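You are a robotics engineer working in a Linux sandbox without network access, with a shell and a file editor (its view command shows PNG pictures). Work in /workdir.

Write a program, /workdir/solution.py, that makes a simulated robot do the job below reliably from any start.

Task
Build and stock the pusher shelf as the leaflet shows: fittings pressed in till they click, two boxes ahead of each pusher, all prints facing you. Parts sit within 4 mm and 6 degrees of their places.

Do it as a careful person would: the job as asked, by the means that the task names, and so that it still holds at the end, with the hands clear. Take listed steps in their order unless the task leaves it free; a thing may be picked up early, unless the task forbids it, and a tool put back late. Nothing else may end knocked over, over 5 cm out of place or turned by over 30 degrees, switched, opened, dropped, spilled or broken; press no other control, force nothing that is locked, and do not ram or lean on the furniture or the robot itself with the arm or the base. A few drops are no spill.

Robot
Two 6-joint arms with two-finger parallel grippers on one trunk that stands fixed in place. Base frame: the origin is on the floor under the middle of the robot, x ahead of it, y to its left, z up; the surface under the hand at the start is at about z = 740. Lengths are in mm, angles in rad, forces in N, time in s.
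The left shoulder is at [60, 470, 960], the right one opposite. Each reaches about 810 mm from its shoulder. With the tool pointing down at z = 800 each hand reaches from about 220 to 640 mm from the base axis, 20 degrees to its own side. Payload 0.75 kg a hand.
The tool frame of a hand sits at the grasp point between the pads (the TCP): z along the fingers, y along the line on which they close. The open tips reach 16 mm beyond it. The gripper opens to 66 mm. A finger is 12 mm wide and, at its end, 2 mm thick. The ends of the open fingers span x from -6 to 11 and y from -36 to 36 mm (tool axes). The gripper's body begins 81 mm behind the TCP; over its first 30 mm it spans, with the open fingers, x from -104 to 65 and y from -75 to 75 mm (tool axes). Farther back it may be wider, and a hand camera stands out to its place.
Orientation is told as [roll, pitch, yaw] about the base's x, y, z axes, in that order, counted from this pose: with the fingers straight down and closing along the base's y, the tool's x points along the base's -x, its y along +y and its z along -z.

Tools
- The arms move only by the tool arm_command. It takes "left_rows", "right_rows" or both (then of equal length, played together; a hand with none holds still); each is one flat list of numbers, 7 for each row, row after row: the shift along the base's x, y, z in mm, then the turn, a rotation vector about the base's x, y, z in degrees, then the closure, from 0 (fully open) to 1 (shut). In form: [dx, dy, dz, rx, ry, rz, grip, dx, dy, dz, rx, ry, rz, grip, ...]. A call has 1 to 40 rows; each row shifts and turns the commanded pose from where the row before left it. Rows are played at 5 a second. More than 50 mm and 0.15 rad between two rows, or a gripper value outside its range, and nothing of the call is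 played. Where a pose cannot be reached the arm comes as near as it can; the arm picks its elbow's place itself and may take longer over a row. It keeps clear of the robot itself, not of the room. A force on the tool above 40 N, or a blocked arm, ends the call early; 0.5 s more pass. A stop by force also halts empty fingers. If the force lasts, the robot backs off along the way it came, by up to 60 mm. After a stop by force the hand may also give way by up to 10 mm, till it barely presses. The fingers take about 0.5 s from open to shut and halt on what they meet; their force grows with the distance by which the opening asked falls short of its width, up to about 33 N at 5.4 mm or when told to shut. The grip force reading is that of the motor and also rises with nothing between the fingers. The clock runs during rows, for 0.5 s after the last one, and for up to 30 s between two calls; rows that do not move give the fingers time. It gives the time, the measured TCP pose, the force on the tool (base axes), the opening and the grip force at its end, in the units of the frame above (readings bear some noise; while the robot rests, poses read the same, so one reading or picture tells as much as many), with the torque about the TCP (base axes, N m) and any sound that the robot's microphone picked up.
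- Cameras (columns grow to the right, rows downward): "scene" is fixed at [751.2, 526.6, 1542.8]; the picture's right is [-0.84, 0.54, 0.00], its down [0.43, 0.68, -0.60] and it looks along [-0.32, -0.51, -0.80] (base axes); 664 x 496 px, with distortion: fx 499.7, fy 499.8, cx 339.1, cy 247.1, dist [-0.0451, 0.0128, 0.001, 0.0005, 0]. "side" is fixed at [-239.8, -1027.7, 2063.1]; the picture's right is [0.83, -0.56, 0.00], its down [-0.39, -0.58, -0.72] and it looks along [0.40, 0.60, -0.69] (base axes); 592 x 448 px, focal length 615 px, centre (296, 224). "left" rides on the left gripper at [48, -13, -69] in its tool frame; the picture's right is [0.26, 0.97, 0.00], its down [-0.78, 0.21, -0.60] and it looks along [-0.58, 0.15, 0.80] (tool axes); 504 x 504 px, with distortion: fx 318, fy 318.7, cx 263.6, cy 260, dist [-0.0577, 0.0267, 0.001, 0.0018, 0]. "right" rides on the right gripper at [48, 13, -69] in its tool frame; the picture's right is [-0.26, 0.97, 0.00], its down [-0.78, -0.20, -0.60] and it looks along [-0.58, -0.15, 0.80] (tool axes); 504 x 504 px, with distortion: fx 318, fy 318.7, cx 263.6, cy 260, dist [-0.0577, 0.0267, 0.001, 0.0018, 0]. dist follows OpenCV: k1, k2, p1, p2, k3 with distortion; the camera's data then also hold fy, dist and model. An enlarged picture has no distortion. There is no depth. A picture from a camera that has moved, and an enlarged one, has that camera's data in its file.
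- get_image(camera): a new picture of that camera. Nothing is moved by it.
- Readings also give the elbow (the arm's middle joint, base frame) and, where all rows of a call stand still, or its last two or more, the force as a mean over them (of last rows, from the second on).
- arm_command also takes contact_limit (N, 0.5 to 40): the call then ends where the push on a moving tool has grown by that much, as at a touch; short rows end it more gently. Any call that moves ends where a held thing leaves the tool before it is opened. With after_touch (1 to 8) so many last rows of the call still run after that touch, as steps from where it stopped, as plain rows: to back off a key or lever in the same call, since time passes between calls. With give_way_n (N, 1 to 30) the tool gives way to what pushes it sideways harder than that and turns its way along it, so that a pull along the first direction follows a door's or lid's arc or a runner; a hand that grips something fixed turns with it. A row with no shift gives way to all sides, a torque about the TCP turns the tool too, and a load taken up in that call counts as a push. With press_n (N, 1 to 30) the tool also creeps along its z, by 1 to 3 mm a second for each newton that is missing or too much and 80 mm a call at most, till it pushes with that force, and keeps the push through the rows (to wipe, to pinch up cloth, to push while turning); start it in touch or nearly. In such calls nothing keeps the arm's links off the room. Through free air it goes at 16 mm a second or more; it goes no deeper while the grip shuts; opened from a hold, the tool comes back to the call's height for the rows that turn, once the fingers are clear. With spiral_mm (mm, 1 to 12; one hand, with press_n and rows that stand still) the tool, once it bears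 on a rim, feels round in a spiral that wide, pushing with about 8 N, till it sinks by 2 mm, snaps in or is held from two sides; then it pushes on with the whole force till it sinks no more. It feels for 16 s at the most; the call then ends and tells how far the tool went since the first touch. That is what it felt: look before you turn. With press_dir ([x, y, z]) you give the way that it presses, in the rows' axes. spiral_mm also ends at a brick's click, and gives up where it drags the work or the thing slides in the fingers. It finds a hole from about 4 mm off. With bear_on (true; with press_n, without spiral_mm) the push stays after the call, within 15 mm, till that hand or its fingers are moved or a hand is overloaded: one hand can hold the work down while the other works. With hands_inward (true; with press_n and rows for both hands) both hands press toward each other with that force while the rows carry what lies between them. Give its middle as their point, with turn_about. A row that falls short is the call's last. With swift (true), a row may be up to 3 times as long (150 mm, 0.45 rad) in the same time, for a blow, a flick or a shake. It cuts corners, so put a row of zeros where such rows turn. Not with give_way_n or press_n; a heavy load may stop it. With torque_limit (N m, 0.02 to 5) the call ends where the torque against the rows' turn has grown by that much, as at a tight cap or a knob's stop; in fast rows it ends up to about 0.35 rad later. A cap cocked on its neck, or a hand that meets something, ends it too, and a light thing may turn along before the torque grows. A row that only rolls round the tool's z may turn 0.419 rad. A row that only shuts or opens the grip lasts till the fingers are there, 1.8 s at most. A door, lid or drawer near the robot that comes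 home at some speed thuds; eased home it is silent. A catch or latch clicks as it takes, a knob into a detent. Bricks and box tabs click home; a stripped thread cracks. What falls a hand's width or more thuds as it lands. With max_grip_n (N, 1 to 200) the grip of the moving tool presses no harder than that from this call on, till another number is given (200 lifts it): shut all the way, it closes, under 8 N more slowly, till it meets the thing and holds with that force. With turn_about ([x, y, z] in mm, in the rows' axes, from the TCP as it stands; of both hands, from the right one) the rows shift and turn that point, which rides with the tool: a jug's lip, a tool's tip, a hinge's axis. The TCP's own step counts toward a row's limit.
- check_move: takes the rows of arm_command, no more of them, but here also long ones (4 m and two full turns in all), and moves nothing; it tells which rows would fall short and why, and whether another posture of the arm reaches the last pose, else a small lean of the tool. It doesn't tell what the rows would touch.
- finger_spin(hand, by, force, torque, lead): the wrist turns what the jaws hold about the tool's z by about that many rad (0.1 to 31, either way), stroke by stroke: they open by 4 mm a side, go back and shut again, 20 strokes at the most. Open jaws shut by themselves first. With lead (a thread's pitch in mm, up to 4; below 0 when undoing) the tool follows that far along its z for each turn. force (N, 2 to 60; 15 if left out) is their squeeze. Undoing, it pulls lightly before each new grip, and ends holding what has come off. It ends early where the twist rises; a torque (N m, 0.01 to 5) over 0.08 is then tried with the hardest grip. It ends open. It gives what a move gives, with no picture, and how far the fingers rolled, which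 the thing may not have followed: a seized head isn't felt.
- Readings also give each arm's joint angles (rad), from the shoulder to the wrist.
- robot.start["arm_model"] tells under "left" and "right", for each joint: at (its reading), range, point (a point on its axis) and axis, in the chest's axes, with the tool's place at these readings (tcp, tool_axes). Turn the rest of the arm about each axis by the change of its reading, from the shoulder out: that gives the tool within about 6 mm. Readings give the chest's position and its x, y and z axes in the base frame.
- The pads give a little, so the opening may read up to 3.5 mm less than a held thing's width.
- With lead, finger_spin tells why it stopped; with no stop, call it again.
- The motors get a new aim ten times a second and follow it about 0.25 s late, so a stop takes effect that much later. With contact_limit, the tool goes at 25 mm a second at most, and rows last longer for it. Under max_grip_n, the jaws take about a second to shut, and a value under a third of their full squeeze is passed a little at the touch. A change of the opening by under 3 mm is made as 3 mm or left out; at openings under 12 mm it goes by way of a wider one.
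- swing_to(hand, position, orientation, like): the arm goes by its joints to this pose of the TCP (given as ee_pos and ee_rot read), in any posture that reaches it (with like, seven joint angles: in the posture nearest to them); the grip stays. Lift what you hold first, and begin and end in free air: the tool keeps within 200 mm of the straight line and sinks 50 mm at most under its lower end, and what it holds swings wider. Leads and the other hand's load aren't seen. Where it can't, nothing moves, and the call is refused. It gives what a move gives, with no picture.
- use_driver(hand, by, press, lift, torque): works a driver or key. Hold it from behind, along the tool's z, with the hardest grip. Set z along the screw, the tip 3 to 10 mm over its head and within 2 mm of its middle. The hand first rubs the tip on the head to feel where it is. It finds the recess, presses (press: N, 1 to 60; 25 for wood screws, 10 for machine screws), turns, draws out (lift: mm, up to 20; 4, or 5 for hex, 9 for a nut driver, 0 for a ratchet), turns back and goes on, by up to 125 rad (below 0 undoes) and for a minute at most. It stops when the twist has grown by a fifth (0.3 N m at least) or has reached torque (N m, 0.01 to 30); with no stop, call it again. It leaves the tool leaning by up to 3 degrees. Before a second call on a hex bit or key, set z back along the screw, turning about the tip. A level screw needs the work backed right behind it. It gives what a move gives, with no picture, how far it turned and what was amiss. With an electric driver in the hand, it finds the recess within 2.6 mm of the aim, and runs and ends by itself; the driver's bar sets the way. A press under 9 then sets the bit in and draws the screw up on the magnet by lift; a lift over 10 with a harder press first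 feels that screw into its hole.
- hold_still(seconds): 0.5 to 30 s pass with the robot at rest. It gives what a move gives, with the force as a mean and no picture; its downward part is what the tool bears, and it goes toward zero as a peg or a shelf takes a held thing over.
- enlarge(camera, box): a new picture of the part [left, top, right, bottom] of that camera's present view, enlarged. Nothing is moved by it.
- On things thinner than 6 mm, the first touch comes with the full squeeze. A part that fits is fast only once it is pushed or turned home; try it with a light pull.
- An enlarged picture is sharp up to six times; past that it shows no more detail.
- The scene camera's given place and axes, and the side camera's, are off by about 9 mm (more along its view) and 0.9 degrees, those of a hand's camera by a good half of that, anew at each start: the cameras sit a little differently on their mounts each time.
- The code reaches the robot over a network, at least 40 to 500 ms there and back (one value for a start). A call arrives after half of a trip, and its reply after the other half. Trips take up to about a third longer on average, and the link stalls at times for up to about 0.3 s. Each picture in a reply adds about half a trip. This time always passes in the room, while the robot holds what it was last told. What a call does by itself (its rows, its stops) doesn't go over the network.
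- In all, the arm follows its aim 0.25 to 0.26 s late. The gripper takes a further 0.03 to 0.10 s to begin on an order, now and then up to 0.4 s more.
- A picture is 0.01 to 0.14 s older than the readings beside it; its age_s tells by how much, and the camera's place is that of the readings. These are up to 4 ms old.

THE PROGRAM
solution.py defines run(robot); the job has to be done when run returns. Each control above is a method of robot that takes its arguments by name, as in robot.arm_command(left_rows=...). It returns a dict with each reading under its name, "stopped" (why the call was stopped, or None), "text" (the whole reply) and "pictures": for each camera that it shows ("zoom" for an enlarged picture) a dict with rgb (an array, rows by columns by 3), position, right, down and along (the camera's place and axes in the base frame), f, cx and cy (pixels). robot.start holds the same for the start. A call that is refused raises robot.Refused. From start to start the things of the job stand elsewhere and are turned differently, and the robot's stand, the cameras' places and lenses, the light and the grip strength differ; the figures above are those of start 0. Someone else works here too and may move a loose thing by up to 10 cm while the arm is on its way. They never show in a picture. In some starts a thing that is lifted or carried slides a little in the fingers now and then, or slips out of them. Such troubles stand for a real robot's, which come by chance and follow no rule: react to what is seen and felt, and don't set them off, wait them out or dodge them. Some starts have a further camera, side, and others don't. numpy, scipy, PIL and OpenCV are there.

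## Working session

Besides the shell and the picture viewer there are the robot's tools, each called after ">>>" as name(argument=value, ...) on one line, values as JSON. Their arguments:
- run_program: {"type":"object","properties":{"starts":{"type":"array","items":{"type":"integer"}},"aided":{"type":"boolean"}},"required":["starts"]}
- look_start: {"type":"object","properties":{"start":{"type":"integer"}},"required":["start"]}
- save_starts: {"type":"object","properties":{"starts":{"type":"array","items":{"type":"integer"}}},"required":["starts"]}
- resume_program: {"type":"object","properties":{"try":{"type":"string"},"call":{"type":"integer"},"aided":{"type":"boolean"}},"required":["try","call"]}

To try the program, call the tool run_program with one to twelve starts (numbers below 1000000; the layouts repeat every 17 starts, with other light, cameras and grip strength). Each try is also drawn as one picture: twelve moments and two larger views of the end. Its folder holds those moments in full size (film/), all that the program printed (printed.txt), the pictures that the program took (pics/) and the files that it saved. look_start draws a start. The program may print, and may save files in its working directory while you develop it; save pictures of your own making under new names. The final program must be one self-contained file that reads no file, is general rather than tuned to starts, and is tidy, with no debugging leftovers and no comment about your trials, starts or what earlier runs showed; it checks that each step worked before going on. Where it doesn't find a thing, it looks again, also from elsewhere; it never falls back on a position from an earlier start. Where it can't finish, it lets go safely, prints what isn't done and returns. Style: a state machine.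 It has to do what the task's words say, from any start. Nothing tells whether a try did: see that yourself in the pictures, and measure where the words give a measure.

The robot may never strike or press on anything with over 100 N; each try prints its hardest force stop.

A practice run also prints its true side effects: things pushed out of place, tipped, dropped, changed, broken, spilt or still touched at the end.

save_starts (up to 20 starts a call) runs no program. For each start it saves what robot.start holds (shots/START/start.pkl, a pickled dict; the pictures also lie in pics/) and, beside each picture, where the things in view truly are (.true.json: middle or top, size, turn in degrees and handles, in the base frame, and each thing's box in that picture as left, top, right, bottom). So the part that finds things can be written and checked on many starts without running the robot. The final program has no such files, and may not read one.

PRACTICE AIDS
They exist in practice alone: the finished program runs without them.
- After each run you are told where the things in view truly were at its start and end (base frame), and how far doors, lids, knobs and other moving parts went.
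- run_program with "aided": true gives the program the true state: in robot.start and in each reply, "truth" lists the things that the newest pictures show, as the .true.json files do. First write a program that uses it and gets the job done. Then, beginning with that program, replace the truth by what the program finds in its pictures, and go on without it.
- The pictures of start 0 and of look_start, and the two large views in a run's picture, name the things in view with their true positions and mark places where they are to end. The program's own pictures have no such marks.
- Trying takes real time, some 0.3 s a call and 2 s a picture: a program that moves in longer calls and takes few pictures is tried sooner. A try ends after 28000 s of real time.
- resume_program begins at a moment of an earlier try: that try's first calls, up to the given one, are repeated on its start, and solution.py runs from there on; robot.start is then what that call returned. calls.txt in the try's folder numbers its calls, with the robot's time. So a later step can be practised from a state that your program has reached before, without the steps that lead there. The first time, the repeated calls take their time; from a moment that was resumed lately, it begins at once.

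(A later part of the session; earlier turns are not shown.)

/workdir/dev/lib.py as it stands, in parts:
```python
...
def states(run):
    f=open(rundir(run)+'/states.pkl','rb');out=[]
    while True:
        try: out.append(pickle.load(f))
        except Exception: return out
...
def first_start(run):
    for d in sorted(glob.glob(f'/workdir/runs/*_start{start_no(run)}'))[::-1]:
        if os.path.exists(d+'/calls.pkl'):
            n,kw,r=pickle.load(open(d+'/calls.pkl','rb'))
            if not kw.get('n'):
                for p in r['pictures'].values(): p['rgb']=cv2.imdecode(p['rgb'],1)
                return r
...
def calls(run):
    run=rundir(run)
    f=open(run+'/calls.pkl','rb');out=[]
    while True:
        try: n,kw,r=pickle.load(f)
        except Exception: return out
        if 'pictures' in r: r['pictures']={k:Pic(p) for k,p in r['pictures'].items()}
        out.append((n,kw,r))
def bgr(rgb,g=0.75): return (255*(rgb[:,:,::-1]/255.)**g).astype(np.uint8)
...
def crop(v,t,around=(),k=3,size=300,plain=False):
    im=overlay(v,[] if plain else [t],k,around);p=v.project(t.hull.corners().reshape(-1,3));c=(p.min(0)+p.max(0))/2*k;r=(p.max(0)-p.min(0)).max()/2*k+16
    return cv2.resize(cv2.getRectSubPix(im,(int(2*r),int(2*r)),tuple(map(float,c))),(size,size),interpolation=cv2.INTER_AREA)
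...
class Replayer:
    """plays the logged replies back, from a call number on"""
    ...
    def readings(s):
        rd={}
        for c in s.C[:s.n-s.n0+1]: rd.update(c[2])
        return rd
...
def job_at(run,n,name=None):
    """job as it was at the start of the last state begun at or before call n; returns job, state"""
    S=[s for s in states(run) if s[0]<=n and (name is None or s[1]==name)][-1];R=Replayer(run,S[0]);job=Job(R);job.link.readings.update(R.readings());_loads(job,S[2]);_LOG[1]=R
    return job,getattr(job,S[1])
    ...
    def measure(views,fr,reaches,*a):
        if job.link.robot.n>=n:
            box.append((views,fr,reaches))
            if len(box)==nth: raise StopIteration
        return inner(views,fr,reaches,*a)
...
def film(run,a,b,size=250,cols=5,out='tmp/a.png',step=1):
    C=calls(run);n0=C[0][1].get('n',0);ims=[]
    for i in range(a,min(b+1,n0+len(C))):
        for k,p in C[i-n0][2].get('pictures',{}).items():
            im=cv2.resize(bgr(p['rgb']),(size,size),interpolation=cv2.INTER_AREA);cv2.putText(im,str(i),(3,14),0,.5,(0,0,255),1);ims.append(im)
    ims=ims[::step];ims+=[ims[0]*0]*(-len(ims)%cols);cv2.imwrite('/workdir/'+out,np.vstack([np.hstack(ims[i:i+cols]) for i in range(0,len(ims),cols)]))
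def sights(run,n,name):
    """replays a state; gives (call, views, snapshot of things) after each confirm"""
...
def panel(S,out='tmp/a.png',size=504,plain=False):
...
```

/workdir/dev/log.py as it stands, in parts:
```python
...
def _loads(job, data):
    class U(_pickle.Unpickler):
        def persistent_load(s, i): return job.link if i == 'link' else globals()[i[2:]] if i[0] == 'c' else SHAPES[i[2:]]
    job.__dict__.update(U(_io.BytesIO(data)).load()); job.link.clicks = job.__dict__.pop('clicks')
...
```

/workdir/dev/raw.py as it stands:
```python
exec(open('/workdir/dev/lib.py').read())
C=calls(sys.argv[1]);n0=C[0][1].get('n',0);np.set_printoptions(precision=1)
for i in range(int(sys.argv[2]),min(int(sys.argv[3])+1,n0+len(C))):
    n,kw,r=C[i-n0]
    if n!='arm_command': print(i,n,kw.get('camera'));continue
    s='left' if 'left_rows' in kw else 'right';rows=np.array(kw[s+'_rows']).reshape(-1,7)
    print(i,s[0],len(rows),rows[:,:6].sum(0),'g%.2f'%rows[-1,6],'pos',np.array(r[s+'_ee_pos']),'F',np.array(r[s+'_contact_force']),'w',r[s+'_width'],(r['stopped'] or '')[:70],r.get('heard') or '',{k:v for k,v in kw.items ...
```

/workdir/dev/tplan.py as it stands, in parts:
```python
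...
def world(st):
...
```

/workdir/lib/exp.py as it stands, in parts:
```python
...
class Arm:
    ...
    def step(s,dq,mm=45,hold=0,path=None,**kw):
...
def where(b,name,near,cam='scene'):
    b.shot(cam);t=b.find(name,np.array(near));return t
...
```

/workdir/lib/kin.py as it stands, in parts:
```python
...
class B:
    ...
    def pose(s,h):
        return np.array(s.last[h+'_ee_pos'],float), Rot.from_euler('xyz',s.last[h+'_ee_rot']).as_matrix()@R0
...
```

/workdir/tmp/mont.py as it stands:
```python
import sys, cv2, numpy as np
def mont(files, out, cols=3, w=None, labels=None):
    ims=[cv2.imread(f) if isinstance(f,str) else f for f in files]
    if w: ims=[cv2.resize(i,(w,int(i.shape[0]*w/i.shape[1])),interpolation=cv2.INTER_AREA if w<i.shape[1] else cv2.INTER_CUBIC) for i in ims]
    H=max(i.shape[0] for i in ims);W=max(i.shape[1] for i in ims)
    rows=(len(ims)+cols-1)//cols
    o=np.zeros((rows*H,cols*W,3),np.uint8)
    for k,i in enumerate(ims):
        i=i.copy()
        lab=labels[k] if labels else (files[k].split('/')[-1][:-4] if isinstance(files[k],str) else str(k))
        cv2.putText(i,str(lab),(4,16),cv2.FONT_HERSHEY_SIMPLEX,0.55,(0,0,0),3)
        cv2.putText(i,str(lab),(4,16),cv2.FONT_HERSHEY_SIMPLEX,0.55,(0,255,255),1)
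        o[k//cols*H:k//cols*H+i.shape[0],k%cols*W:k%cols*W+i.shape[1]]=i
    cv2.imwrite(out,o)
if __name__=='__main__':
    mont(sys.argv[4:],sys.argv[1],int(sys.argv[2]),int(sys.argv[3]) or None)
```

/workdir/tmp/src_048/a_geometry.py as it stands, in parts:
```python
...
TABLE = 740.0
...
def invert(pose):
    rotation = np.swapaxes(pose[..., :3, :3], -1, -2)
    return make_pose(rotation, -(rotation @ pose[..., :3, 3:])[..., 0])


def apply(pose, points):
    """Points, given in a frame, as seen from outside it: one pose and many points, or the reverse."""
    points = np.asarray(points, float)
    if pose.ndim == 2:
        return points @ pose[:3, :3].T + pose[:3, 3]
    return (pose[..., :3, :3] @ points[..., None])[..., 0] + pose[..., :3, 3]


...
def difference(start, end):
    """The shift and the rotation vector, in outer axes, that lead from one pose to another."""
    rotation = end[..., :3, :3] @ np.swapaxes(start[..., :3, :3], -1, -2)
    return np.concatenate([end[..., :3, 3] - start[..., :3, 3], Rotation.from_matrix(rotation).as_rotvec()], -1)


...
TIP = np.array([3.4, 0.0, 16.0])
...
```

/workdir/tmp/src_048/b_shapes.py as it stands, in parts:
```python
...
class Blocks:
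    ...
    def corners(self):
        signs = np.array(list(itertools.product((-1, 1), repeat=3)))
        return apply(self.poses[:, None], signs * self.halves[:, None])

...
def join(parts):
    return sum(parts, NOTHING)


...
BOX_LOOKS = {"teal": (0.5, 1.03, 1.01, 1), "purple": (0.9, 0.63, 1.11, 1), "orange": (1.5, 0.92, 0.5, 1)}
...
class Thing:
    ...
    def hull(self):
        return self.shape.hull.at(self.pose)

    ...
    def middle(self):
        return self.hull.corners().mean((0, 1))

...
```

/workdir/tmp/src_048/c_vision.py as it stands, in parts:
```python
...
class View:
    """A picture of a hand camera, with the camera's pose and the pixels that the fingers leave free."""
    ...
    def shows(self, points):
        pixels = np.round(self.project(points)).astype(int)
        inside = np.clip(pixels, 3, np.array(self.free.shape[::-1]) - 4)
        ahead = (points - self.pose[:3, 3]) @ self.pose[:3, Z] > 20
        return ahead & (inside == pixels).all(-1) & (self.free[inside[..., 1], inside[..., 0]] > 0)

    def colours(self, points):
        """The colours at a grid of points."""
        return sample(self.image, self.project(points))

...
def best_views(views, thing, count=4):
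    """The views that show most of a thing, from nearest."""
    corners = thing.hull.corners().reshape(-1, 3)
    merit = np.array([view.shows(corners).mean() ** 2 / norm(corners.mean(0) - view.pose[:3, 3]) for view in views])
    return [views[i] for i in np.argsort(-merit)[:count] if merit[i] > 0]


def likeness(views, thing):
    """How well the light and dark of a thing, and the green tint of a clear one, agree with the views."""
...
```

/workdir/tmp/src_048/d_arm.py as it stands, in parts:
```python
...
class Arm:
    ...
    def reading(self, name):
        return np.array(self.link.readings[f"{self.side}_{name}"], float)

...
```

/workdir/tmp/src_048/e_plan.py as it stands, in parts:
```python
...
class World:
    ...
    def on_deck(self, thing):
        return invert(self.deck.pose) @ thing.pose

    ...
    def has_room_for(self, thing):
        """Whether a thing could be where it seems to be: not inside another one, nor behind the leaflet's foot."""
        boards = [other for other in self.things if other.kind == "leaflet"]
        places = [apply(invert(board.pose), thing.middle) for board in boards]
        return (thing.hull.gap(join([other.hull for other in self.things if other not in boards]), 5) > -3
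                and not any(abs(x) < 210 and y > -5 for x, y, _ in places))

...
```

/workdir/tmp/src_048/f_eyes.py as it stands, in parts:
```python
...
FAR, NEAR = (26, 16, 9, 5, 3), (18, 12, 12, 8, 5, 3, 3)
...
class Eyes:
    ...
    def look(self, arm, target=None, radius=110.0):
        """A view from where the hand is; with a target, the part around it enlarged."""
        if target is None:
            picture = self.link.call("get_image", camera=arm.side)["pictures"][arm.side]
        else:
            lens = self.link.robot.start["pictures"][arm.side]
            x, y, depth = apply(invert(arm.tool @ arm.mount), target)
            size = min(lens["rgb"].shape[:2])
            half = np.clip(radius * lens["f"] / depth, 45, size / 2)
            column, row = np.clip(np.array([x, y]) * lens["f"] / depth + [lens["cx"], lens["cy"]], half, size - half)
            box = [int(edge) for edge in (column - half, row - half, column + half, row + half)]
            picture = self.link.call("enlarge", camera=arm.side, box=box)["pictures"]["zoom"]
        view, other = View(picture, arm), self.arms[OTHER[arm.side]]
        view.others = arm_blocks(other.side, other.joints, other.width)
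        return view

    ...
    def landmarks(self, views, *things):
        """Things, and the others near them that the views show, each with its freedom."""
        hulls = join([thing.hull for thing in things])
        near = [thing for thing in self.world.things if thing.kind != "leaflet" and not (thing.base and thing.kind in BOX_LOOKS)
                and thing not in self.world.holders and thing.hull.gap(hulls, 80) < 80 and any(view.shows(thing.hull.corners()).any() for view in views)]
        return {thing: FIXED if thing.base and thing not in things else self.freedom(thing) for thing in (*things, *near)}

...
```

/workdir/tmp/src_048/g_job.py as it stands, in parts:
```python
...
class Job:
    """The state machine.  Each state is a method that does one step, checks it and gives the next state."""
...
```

View /workdir/tmp/a.png

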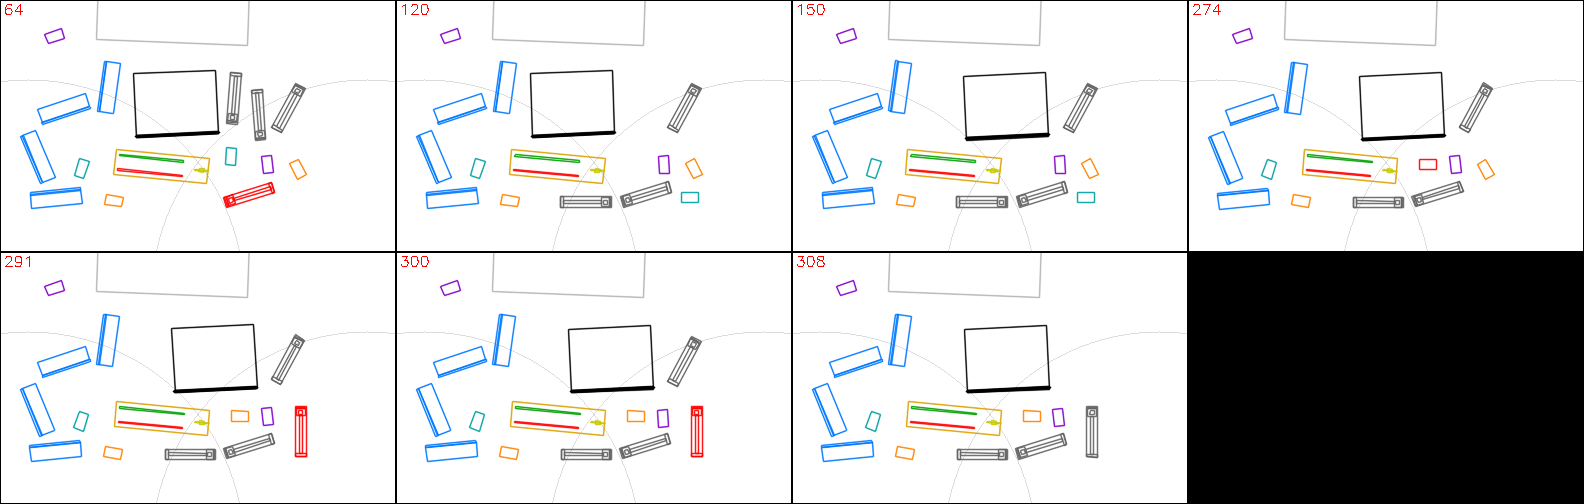

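```bash
cd /workdir; export OMP_NUM_THREADS=1 OPENBLAS_NUM_THREADS=1; cat > tmp/q56.py <<'E'
exec(open('/workdir/dev/lib.py').read())
job,st=job_at('048_start56',244,'search')
w=job.world;e=job.eyes
inner=e.audit
def audit(views):
    th=[t for t in w.things if t.kind=='teal' and t.middle[1]<0][0]
    print('all',[(v.side,round(v.shows(th.hull.corners()).mean(),2)) for v in views])
    shown=[v for v in best_views(views,th) if v.shows(th.hull.corners()).mean()>0.7]
    ims=[crop(v,th) for v in shown]
    inner(views)
    print(th in w.things,th.middle)
    ims+=[crop(v,th) for v in shown]
    print(e.measure(shown,e.landmarks(shown,th),NEAR)[th],likeness(shown,th))
    cv2.imwrite('tmp/a.png',np.hstack(ims))
e.audit=audit
ic=candidates
def candidates(chart,kind,rests,count):
    r=ic(chart,kind,rests,count)
    if kind=='teal':print(kind,[(round(float(m),2),t.middle.round(),w.has_room_for(t)) for m,t in r if m>0.1])
    return r
st()
E
python3 tmp/q56.py
```

```text
all [('left', np.float64(0.0)), ('left', np.float64(0.0)), ('left', np.float64(0.0)), ('left', np.float64(0.0)), ('left', np.float64(0.5)), ('left', np.float64(1.0)), ('left', np.float64(0.0)), ('right', np.float64(0.5)), ('right', np.float64(0.0)), ('right', np.float64(1.0)), ('right', np.float64(0.0)), ('right', np.float64(0.75)), ('right', np.float64(0.75)), ('right', np.float64(1.0))]
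False [ 332.  -266.4  781. ]
0.4377700045436114 0.064249586998414
teal [(0.27, array([ 332., -267.,  781.]), True), (0.12, array([ 328., -217.,  781.]), True), (0.1, array([ 343., -125.,  781.]), np.False_), (0.17, array([ 327., -253.,  754.]), True), (0.13, array([ 344., -267.,  754.]), True), (0.11, array([ 295., -252.,  754.]), True), (0.17, array([ 327., -253.,  754.]), True), (0.13, array([ 344., -268.,  754.]), True), (0.12, array([ 295., -252.,  754.]), True), (0.13, array([ 319., -253.,  764.]), True), (0.2, array([ 317., -252.,  764.]), True), (0.16, array([ 333., -257.,  764.]), True), (0.11, array([ 318., -281.,  764.]), True), (0.14, array([ 319., -254.,  764.]), True), (0.2, array([ 318., -252.,  764.]), True), (0.15, array([ 332., -257.,  764.]), True), (0.1, array([ 318., -283.,  764.]), True)]
```

View /workdir/tmp/a.png

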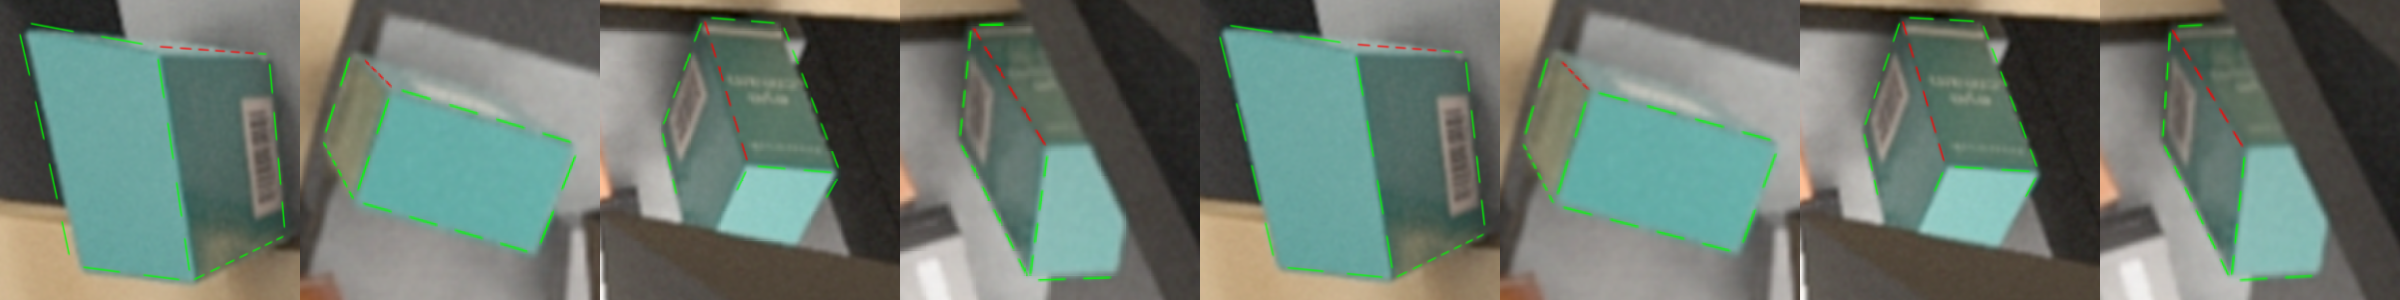

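```bash
cd /workdir; export OMP_NUM_THREADS=1 OPENBLAS_NUM_THREADS=1; cat tmp/mk.log; cat > tmp/mosaic.py <<'E'
exec(open('/workdir/dev/lib.py').read())
ims=[]
for run in sys.argv[1:]:
    job,st=job_at(run,64,'choose');C=calls(run);link=job.link;views=[]
    for i in range(15,65):
        link.readings.update(C[i][2])
        if C[i][0]=='get_image':
            side=C[i][1]['camera'];views.append(View(C[i][2]['pictures'][side],job.arms[side]))
    y,x=np.meshgrid(np.arange(700,-640,-3.),np.arange(900,150,-3.));P=np.dstack([x,y,x*0+TABLE])
    cols=np.array([np.where(v.shows(P)[...,None],v.colours(P),np.nan) for v in views])
    import warnings;warnings.simplefilter('ignore')
    im=bgr(np.nan_to_num(np.nanmedian(cols,0)).astype(np.uint8)).copy()
    (x0,y0),(x1,y1)=job.world.bounds
    cv2.rectangle(im,(int((700-y0)/3),int((900-x0)/3)),(int((700-y1)/3),int((900-x1)/3)),(0,0,255),1);cv2.putText(im,run[-2:],(3,14),0,.5,(0,0,255),1);ims.append(im)
ims+=[ims[0]*0]*(-len(ims)%3)
cv2.imwrite('tmp/a.png',np.vstack([np.hstack(ims[i:i+3]) for i in range(0,len(ims),3)]))
E
python3 tmp/mosaic.py 048_start51 048_start52 048_start54 048_start55 048_start56 048_start58 048_start59 048_start62 048_start63
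```

```text
(no output)
```

View /workdir/tmp/a.png

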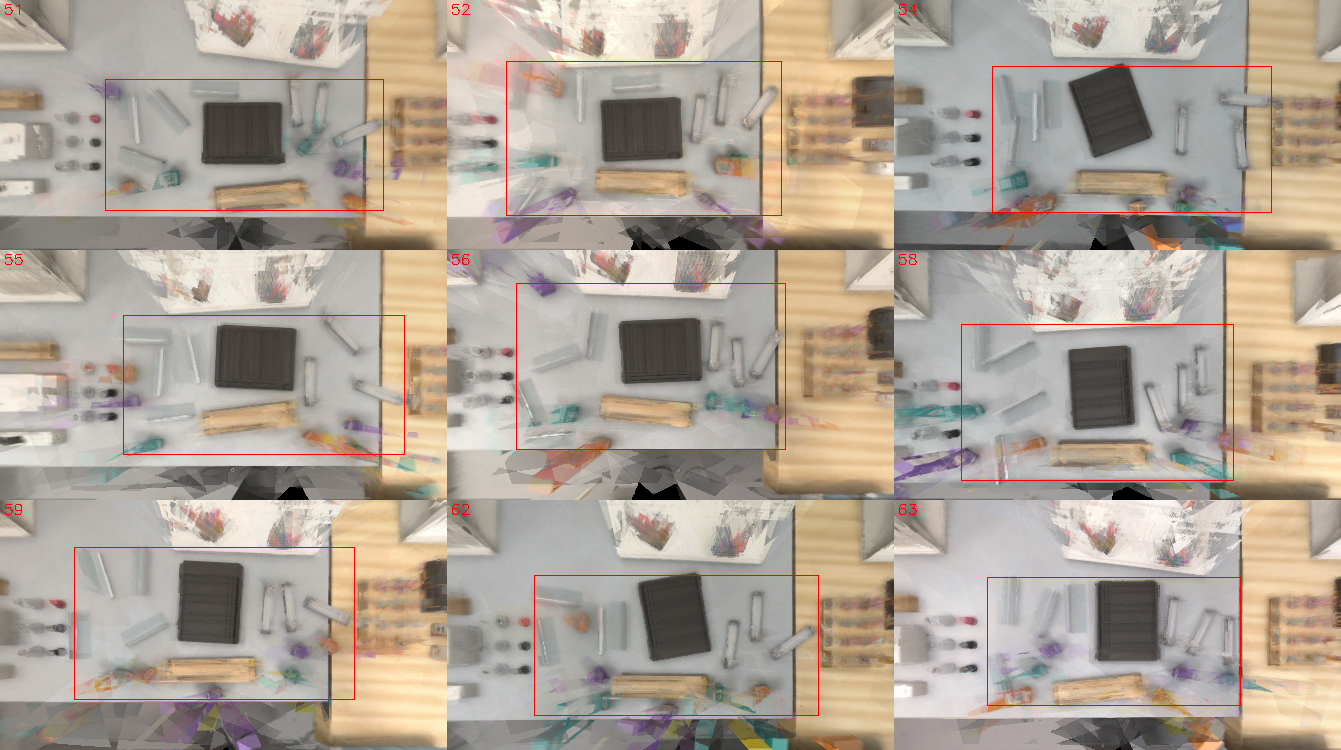

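```bash
cd /workdir; export OMP_NUM_THREADS=1 OPENBLAS_NUM_THREADS=1; cat tmp/mk.log; python3 dev/raw.py 048_start52 346 354; python3 - <<'E'
exec(open('/workdir/dev/lib.py').read())
film('048_start52',340,385,size=330,cols=4)
E
```

```text
346 l 2 [ 5.8 -1.2  5.9  0.1 -1.1  0.1] g0.09 pos [362.4 428.9 757.5] F [-1.2 -1.2  4.6] w 59.4   
347 l 3 [-2.2 -0.6 -6.9 -0.2  0.6 -0.4] g0.09 pos [362.5 428.9 757.4] F [-5.5  1.7 15.4] w 59.4   
348 l 1 [0. 0. 0. 0. 0. 0.] g1.00 pos [364.9 431.4 756.8] F [-0.7  1.7 10.4] w 43.0   
349 l 6 [ 8.7  3.1 57.3  0.2 -2.2  0.7] g1.00 pos [365.4 431.5 804.1] F [ 0.6  0.5 -3.7] w 43.0   
350 r 15 [-186.5 -361.9  185.9   -9.2    7.1   15.5] g1.00 pos [ 326.5 -399.1 1048.5] F [2.1 1.1 0.4] w 0.0   
351 l 26 [ -38.8 -470.3  114.5   25.4  -32.7 -145.7] g1.00 pos [424.9 338.6 899.9] F [-1.   1.3  0.4] w 0.0 stopped in row 9 (left hand): the held thing left the tool; the comman  
352 l 1 [0. 0. 0. 0. 0. 0.] g0.85 pos [425.8 338.1 899.9] F [ 1.6 -0.6  0.1] w 10.0   
353 r 1 [0. 0. 0. 0. 0. 0.] g0.85 pos [ 325.5 -399.3 1048.4] F [-1.6 -0.6 -1.2] w 10.0   
354 l 7 [-3.4 -3.7 82.  -1.  -2.8 -0. ] g0.85 pos [422.  336.8 973.8] F [ 0.5  0.5 -2.5] w 10.0   
```

View /workdir/tmp/a.png

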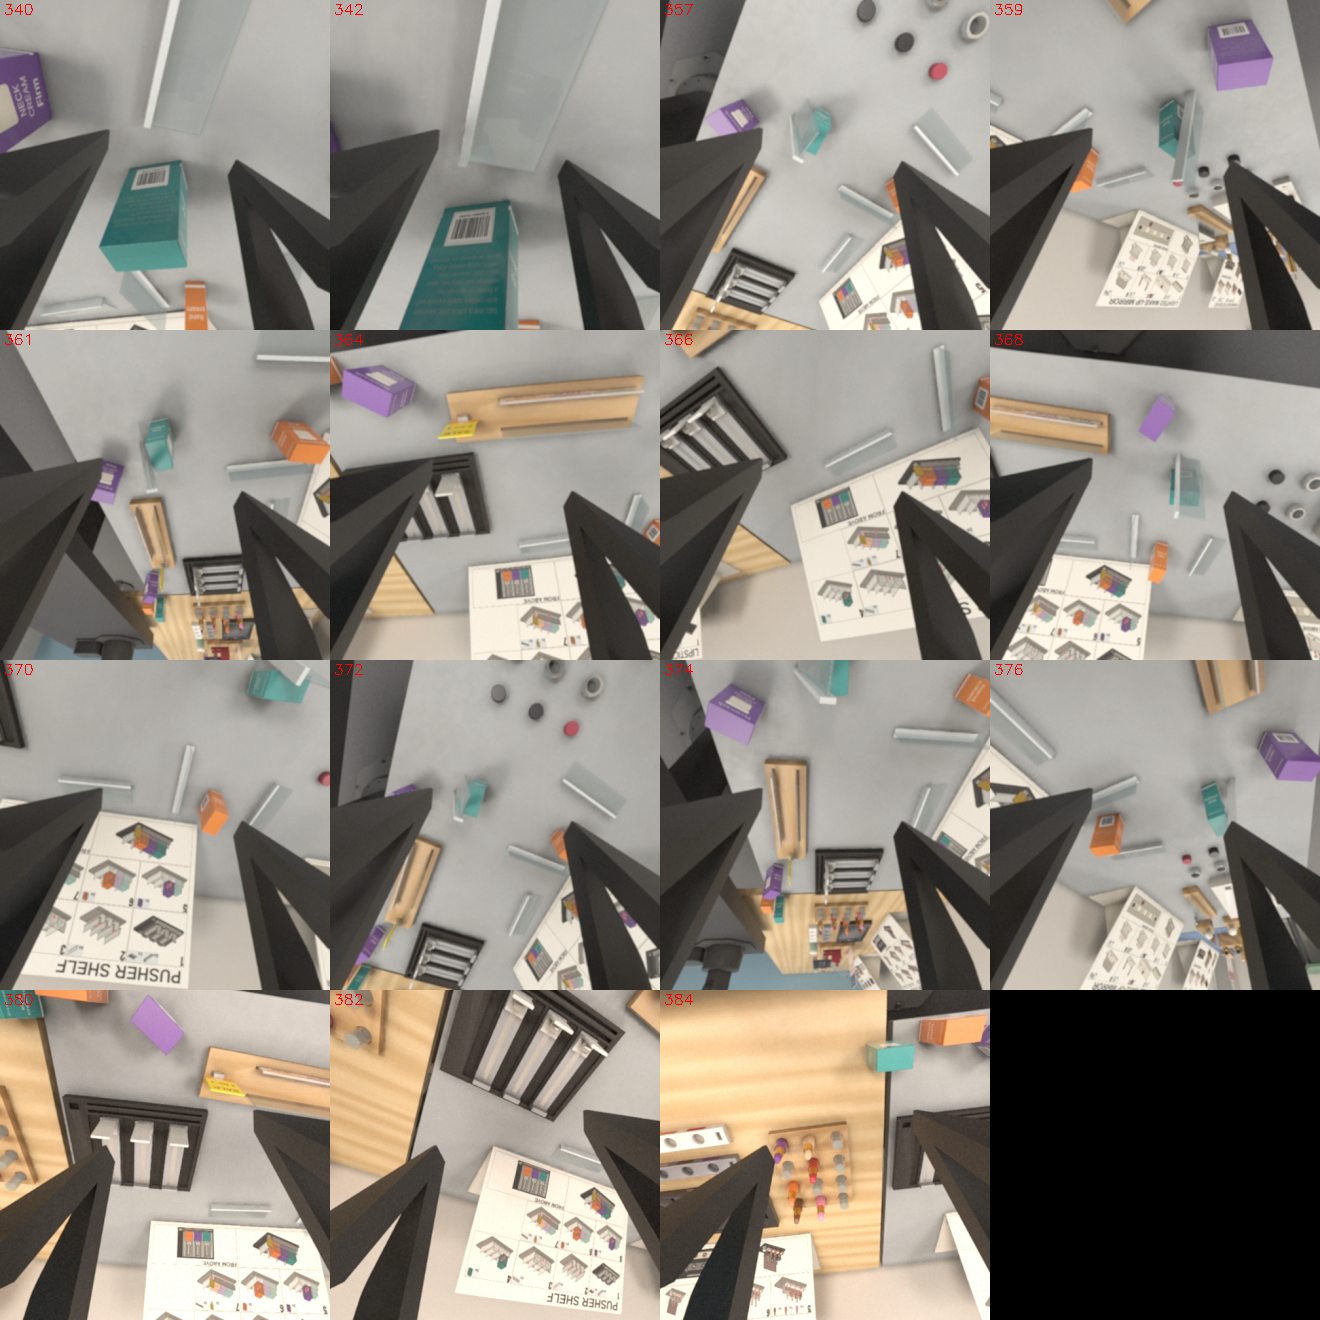

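```bash
cd /workdir; for s in 59 62 63; do echo == $s; python3 dev/brief.py 048_start$s | grep -v "^\[[0-9]* t=[0-9]*\] reach [a-z]* None score [0-9]* \[([a-z]*, [0-9.]*, [0-9]*)\] [0-9]*:pick [0-9]*:set_down$" | grep -v "SNAP$\|check$" ; done; for s in 55 58 65; do echo == $s; python3 dev/brief.py 048_start$s | grep "deck\|strip\|flag\|drag\|!!"; done
```

```text
== 59
 0:calibrate 14:survey
[145 t=309] reach deck None score -7 [(left, 9.5, 15)] 156:slide_deck
[173 t=347] reach deck None score -4 [(left, 41, 23)] 184:slide_deck
[201 t=385] reach deck None score -3 [(left, 9.5, 23)] 213:slide_deck
[230 t=426] reach deck None score -4 [(right, 41, 45)] 240:slide_deck
[251 t=463] reach deck None score 1 [(right, 41, 38)] 260:slide_deck
[271 t=498] reach deck None score 1 [(right, 41, 45)] 279:slide_deck
[290 t=526] reach deck None score -1 [(right, 41, 30)] 299:slide_deck
[316 t=566] reach deck None score 1 [(right, 41, 38)] 327:slide_deck !!slide_deck the deck does not come to its place 327:recover 330:search
[339 t=613] reach deck None score -1 [(right, 41, 38)] 350:slide_deck
[361 t=650] reach deck None score -1 [(right, 41, 38)] 373:slide_deck
[386 t=686] reach deck None score -0 [(right, 41, 45)] 396:slide_deck
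[409 t=719] reach deck None score -1 [(right, 41, 30)] 417:slide_deck
[430 t=750] reach deck None score -2 [(left, 41, 8)] 438:slide_deck
[457 t=793] reach deck None score 4 [(right, 36.5, 30)] 467:slide_deck
[474 t=824] reach deck None score 0 [(left, 41, 45)] !!reach the deck has been moved 477:recover 479:search
[487 t=853] reach deck None score -6 [(left, 25.7, 38)] 495:slide_deck
[508 t=887] reach deck None score -9 [(left, 25.7, 38)] 519:slide_deck !!slide_deck the deck does not come to its place 519:recover 522:search
[529 t=922] reach deck None score -9 [(left, 25.7, 30)] 537:slide_deck
[548 t=951] reach deck None score -1 [(right, 41, 45)] 557:slide_deck
[570 t=988] reach deck None score 9 [(right, 41, 30)] 578:slide_deck
[813 t=1451] reach divider None score 24 [(left, 2.4, 15)] 820:pick 822:set_down !!set_down the divider does not get down 827:recover 829:set_down !!set_down the divider does not get down 832:recover 834:review !!set_down the divider does not get down 846:recover 847:set_down !!set_down the divider does not get down 850:recover 851:set_down
[1285 t=2318] reach orange second orange box score 35 [(right, 28, 0)] 1296:pick 1298:insert 1303:stock 1318:press_home 1326:check !!choose there is no way to go on with the second orange box 1329:recover 1330:search !!choose no orange is known 1361:recover 1361:search !!choose no orange is known 1391:recover 1391:park 1391:report
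END 1391 2529.7 cpu 270 MB 603
== 62
 0:calibrate 14:survey
[95 t=198] reach deck None score 4 [(left, 41, 38)] 103:slide_deck
[118 t=232] reach deck None score 5 [(left, 41, 38)] 129:slide_deck
[140 t=260] reach deck None score 5 [(left, 41, 38)] 150:slide_deck
[161 t=288] reach deck None score 6 [(left, 41, 30)] 169:slide_deck
[180 t=313] reach deck None score 3 [(left, 41, 38)] 188:slide_deck
[199 t=338] reach deck None score 5 [(left, 41, 30)] 209:slide_deck
[220 t=366] reach deck None score 7 [(left, 41, 30)] 228:slide_deck
[239 t=391] reach deck None score 5 [(left, 41, 38)] 247:slide_deck !!slide_deck the deck does not come to its place 247:recover 250:search
[258 t=421] reach deck None score 6 [(left, 41, 30)] 268:slide_deck
[279 t=450] reach deck None score 3 [(left, 41, 38)] 289:slide_deck
[302 t=480] reach deck None score 6 [(left, 41, 38)] 312:slide_deck
[325 t=511] reach deck None score 4 [(right, 36.5, 15)] 337:slide_deck
[344 t=541] reach deck None score 6 [(left, 41, 38)] !!reach the deck has been moved 347:recover 349:search
[358 t=573] reach deck None score 12 [(right, 41, 15)] 365:slide_deck
[378 t=605] reach deck None score 14 [(right, 41, 8)] 387:slide_deck
[672 t=1135] reach divider divider 2 score 19 [(left, 44, 90), (right, 2.4, 23)] 680:pick !!pick the left hand has missed the divider 681:recover 684:search
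[1231 t=2074] reach flag flag score 27 [(right, 10, 0)] 1241:pick 1243:insert 1247:fit_in 1265:press_home SNAP 1275:park 1277:report
END 1277 2156.3 cpu 246 MB 664
== 63
 0:calibrate 14:survey
[96 t=201] reach deck None score -3 [(right, 41, 38)] 104:slide_deck
[125 t=239] reach deck None score 1 [(right, 41, 8)] 133:slide_deck
[146 t=266] reach deck None score 2 [(left, 41, 38)] 154:slide_deck
[165 t=297] reach deck None score 2 [(right, 36.5, 15)] !!reach the deck is not where it was 171:recover 174:search
[182 t=333] reach deck None score 5 [(left, 41, 38)] 191:slide_deck
[206 t=370] reach deck None score 6 [(left, 41, 38)] 214:slide_deck
[225 t=400] reach deck None score 4 [(left, 41, 38)] 237:slide_deck
[252 t=441] reach deck None score 14 [(right, 41, 8)] 263:slide_deck
[548 t=978] reach divider divider 4 score 13 [(left, 44, 90), (right, 2.4, 8)] 555:pick !!pick the divider has left the left hand 557:recover 560:search
[954 t=1676] reach strip price strip score 25 [(right, 3, 15)] 965:pick 967:insert 971:fit_in 1002:check !!choose there is no way to go on with the price strip 1005:recover 1007:search
[1038 t=1818] reach strip None score 19 [(right, 0, 90)] 1046:drag 1050:search
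[1125 t=1976] reach flag flag score 27 [(right, 10, 0)] 1134:pick 1136:insert 1140:fit_in SNAP 1153:park 1155:report
END 1155 2040.6 cpu 233 MB 712
== 55
[96 t=206] reach deck None score 14 [(right, 41, 15)] 105:slide_deck
[386 t=741] reach divider None score 17 [(left, 0, 113)] 393:drag 397:search
[813 t=1496] reach strip price strip score 32 [(right, 3, 0)] 821:pick 823:insert 827:fit_in !!fit_in the price strip does not go in 868:recover 869:insert 873:fit_in 889:check
[892 t=1625] reach flag flag score 27 [(right, 10, 0)] 902:pick 904:insert 908:fit_in SNAP 937:park 939:report
== 58
[113 t=232] reach deck None score 11 [(left, 41, 0)] 123:slide_deck
[140 t=270] reach deck None score 12 [(left, 41, 15)] 149:slide_deck
[166 t=305] reach deck None score 14 [(left, 41, 30)] 176:slide_deck
[831 t=1506] reach strip price strip score 24 [(right, 3, 15)] 844:pick 846:insert 850:fit_in 864:check 867:press_home 877:check
[880 t=1600] reach flag flag score 27 [(right, 10, 0)] 888:pick 890:insert 894:fit_in SNAP 914:park 916:report
== 65
[138 t=273] reach deck None score 5 [(left, 41, 38)] 149:slide_deck
[162 t=306] reach deck None score 4 [(left, 41, 38)] 171:slide_deck
[192 t=344] reach deck None score 2 [(left, 41, 38)] 201:slide_deck
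[220 t=381] reach deck None score 9 [(right, 41, 30)] 229:slide_deck
[240 t=416] reach deck None score 11 [(right, 41, 30)] 248:slide_deck
[259 t=441] reach deck None score 9 [(right, 41, 15)] 269:slide_deck
[950 t=1634] reach strip price strip score 16 [(right, 3, 30)] 960:pick 962:insert 966:fit_in !!fit_in the price strip does not go in 1004:recover 1005:insert 1009:fit_in 1036:check 1039:press_home 1047:check
[1050 t=1804] reach flag flag score 23 [(right, 10, 0)] 1058:pick 1060:insert 1064:fit_in SNAP 1095:park 1097:report
```

```bash
cd /workdir; export OMP_NUM_THREADS=1 OPENBLAS_NUM_THREADS=1; cat tmp/mk.log; for s in 51 54 55 56 58 59 62 63 65; do echo == $s; python3 dev/brief.py 048_start$s 0 2000 1 | grep "check" | cut -c1-200; done; ls runs/048_start51; 
```

```text
== 51
 872:check S[0.7 0.2 -0.4 -0.1 0.1 0.9]
 940:check S[1.8 0.3 0.2 0 -0.1 0.8]
 974:check S[1.1 0.3 -0.2 -0.2 -0.1 0.3]
 1042:check S[-0.3 0.6 0.5 0.3 -0.4 0]
 1073:check S[1 0.5 0.3 0.3 0 0]
 1141:check S[-0.5 -6.7 1.1 -4.8 -1.2 -0.3]
== 54
 819:check S[0.7 0 -0.4 -0.4 -0.1 0]
 889:check S[-3.7 -1.6 2.1 0 -0.1 0.7]
 943:check S[1.8 0.2 0 -0.3 0.1 0.2]
 1011:check S[0.6 0 1.2 0.3 -0.2 0.3]
 1044:check S[-0.4 -0.3 0.6 -0.1 0.3 0.2]
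 1104:check S[-0.7 0.5 0.9 0.8 -0.2 0.2]
 1140:check S[-3.3 -7.3 8.5 4.4 -2.8 -0.1] !!choose there is no way to go on with the price strip
== 55
 550:check S[-1.8 -0.5 -0.5 -0.8 -0.3 0.3]
 612:check S[1.1 -0.2 1.2 0.4 -1.1 0.4]
 646:check S[-1.9 -0.9 0.1 -1 0.7 -0.6]
 709:check S[0.4 0.4 0 -0.1 0 -0.1]
 751:check S[-0.6 0.4 0.7 0.5 0.2 -0.2]
 810:check S[0.5 0.6 0.6 0.6 -0.3 0.1]
 889:check S[1.5 -0.5 0.8 3.2 -1.1 -0.1]
== 56
 784:check S[-0.8 -0.2 -0.6 -0.6 -0.1 0.5] !!choose no teal is known
== 58
 573:check S[-1.2 -0.7 -0.3 -0.5 0.6 0.3]
 640:check S[-1 0.6 0.3 0.2 -1.8 0.3]
 677:check S[1.4 0.4 -0.3 -0.2 -0.5 -0.4]
 740:check S[1.3 0.3 0.1 0.1 0.3 0.1]
 770:check S[-0.1 -0.5 -0.1 -0.3 1 0.2]
 828:check S[1.9 0.4 0.6 0.4 -0.3 0]
 864:check S[-2.8 0.2 9.6 5.3 1.5 0.2]
 877:check S[0 1.4 1.7 6.1 0 0.1]
== 59
 1090:check S[1.4 -0.6 -0.2 -0.5 -0.4 -0.1]
 1153:check S[-3.7 -2.1 2.1 -0.3 0.4 0.6]
 1191:check S[0.6 -1 -0.1 -1.1 0 -0.3]
 1235:check S[0.8 0.2 0.9 0.3 -0.8 -0.3]
 1265:check S[-2 0 0.6 0.2 0.1 0]
 1326:check S[1.9 -8.6 0.3 -5.7 -0.4 0] !!choose there is no way to go on with the second orange box
== 62
 456:check S[-4.3 0.4 3.2 0.3 9.6 0.4]
 932:check S[-0.6 0.7 -0.2 0.1 -0.5 0.4]
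 998:check S[3.1 0.7 1.3 -0.2 -6.4 -0.1]
 1035:check S[1.6 0.7 -0.1 0.2 0 -0.2]
 1097:check S[1.4 0.7 0 0.1 -0.2 0.2]
 1127:check S[0.5 0.6 0.4 0.5 -0.1 0.2]
 1196:check S[-0.2 0.7 0.3 0.3 -0.4 0.1]
 1228:check S[-0.7 0.7 1.6 5.3 0 0.1]
== 63
 327:check S[-4.8 -6.9 5.4 0.4 -0.4 0.6]
 705:check S[-1.3 -0.2 -0.5 -0.5 0 0.1]
 768:check S[1.2 -1.3 1.9 -0.5 -5.2 -0.5]
 798:check S[0.7 0.4 0.1 0 -0.1 0]
 859:check S[-1.1 -0.6 1.1 0 0.1 0.3]
 890:check S[-0.6 0.1 0.8 0.4 0.3 0]
 951:check S[1.5 0.5 1 1 0.1 0.1]
 1002:check S[10.8 3.6 -5.8 25.4 -1.5 -1.4] !!choose there is no way to go on with the price strip
 1122:check S[-0.6 0.6 1.1 4.4 -0.2 0]
== 65
 690:check S[1.8 0.2 -0.1 0.2 -0.7 0.5]
 758:check S[-2 -0.5 0.5 -0.1 -0.1 0.4]
 791:check S[-1.8 -0.9 0.2 -0.8 0.7 -0.9]
 853:check S[0.2 0.1 1.8 0 -4.7 0.1]
 885:check S[-0.4 0.6 0.4 0.3 0.6 -0.2]
 947:check S[-1.2 0.8 0.6 0.9 -0.4 -0.1]
 1036:check S[1.8 0.5 5.5 14.8 -0.2 0]
 1047:check S[-1.5 0.3 1.2 0.6 0.2 0]
calls.pkl
calls.txt
film
film.png
log.txt
pics
printed.txt
solution.py
states.pkl
```

```bash
cd /workdir; export OMP_NUM_THREADS=1 OPENBLAS_NUM_THREADS=1; cat > tmp/qp.py <<'E'
exec(open('/workdir/dev/lib.py').read())
np.set_printoptions(precision=1)
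for run in sys.argv[1:]:
    SS=states(run);R=Replayer(run)
    for k,s in enumerate(SS):
        if s[1]!='press_home': continue
        job=Job(R);_loads(job,s[2])
        if job.plan.thing.kind not in BOX_LOOKS: continue
        out=[];a=job.builder;seat=job.world.deck.pose@job.plan.step.seat
        for i in range(s[0]-2,SS[k+1][0]+1):
            job.link.readings.update(R.C[i][2]);p=apply(invert(seat)@a.tool,TIP)
            if p[2]<104 and 'right_rows' in R.C[i][1]: out.append('%.0f,%.0f,%.0f F%.0f'%(*p,a.reading('contact_force')[2]))
        j2=Job(R);_loads(j2,SS[k+2][2])
        print(run[-2:],s[0],job.plan.thing.kind[:3],' | '.join(out),'=>',difference(j2.plan.step.seat,j2.world.on_deck(j2.plan.thing))*[1,1,1,57,57,57] if j2.plan else '')
E
python3 tmp/qp.py 048_start51 048_start54 048_start58 048_start62 048_start63 048_start65; cat tmp/mk.log
```

```text
51 931 tea 1,5,86 F2 | -0,6,85 F5 | -1,4,99 F2 | -1,1,96 F-2 | -1,-1,84 F4 | -1,-1,84 F8 | -0,-0,84 F1 => [ 1.8  0.3  0.2 -0.  -0.1  0.8]
51 1033 pur 0,5,86 F2 | -1,5,87 F5 | 0,-0,99 F1 | -1,0,97 F2 | -0,-1,97 F1 | -1,1,84 F5 | -1,1,84 F9 | -1,1,85 F-1 => [-0.3  0.6  0.5  0.3 -0.4  0. ]
51 1134 ora -3,3,85 F5 | -3,3,86 F7 | 0,1,98 F3 | 0,1,84 F4 | 0,1,83 F9 | 1,1,84 F2 => [-0.5 -6.7  1.1 -4.8 -1.2 -0.3]
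54 881 tea 0,5,84 F3 | -0,3,85 F1 | -0,1,98 F2 | -2,-1,98 F1 | -2,0,84 F2 | 0,1,82 F8 | 0,1,83 F3 => [-3.7 -1.6  2.1  0.  -0.1  0.7]
54 1004 pur 2,4,83 F2 | 2,3,83 F5 | 1,-1,98 F2 | 1,-1,83 F4 | 1,-1,82 F11 | 1,-0,83 F3 => [ 0.6  0.   1.2  0.3 -0.2  0.3]
54 1097 ora -1,4,84 F1 | -1,4,84 F6 | 1,1,99 F2 | -1,-0,83 F4 | -1,-0,82 F10 | -1,0,83 F3 => [-0.7  0.5  0.9  0.8 -0.2  0.2]
58 632 tea -0,5,85 F1 | -1,4,86 F0 | -3,2,101 F1 | -4,1,100 F0 | -5,1,86 F3 | -5,1,85 F8 | -6,1,87 F-1 => [-1.   0.6  0.3  0.2 -1.8  0.3]
58 732 pur 2,4,83 F2 | 1,1,83 F4 | 1,1,99 F1 | 1,0,83 F1 | 1,0,82 F6 | 1,0,82 F12 | 1,0,82 F4 => [1.3 0.3 0.1 0.1 0.3 0.1]
58 820 ora 2,3,83 F4 | 1,3,84 F2 | 2,1,97 F2 | 0,0,97 F3 | 1,-1,83 F3 | 1,-1,83 F8 | 1,-1,83 F2 => [ 1.9  0.4  0.6  0.4 -0.3  0. ]
62 992 tea 1,3,85 F1 | 1,4,85 F1 | -4,0,98 F2 | -5,-0,86 F9 | -3,0,86 F2 => [ 3.1  0.7  1.3 -0.2 -6.4 -0.1]
62 1089 pur -0,6,83 F4 | -0,5,84 F5 | 0,1,100 F2 | 1,0,96 F1 | 0,0,83 F4 | 0,0,83 F9 | 0,0,83 F3 => [ 1.4  0.7  0.   0.1 -0.2  0.2]
62 1189 ora -2,5,84 F2 | -2,5,84 F1 | 1,1,98 F0 | 1,1,83 F4 | 1,1,83 F8 | 1,1,84 F2 => [-0.2  0.7  0.3  0.3 -0.4  0.1]
63 759 tea -1,4,88 F2 | -1,3,86 F2 | -3,2,99 F2 | -3,1,98 F2 | -4,-2,97 F1 | -5,-1,85 F4 | -5,-0,85 F12 | -7,-1,85 F4 => [ 1.2 -1.3  1.9 -0.5 -5.2 -0.5]
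63 851 pur 1,6,89 F2 | 1,5,88 F1 | 3,2,98 F1 | 2,0,96 F-1 | 1,0,83 F5 | 1,1,82 F12 | 1,0,83 F2 => [-1.1 -0.6  1.1  0.   0.1  0.3]
63 943 ora 1,4,84 F4 | 1,4,85 F6 | 1,0,99 F2 | 1,1,84 F6 | 1,1,83 F9 | 1,1,84 F2 => [1.5 0.5 1.  1.  0.1 0.1]
65 750 tea -0,7,87 F2 | -1,6,86 F2 | 1,3,98 F2 | -1,-0,96 F-0 | -2,-0,83 F1 | -3,-0,82 F8 | -3,0,84 F-0 => [-2.  -0.5  0.5 -0.1 -0.1  0.4]
65 845 pur 2,5,84 F2 | 1,5,83 F5 | 2,1,99 F2 | 0,-0,98 F1 | 0,0,87 F6 | 2,1,86 F10 | 2,1,87 F-2 => [ 0.2  0.1  1.8 -0.  -4.7  0.1]
65 939 ora -1,5,84 F3 | -1,5,85 F5 | 1,-0,97 F2 | -0,1,84 F3 | 0,1,83 F9 | -0,1,84 F1 => [-1.2  0.8  0.6  0.9 -0.4 -0.1]
```

```bash
cd /workdir; export OMP_NUM_THREADS=1 OPENBLAS_NUM_THREADS=1; python3 - <<'E'
exec(open('/workdir/dev/lib.py').read())
S=sights('048_start51',1141,'check')+sights('048_start59',1326,'check')+sights('048_start62',998,'check')
panel(S,size=400,plain=True)
E
cat tmp/mk.log; ls tmp/sights_048*
```

```text
The second orange box is not in its seat.
The second orange box is not in its seat.
tmp/sights_048_start51.pkl
tmp/sights_048_start52.pkl
```

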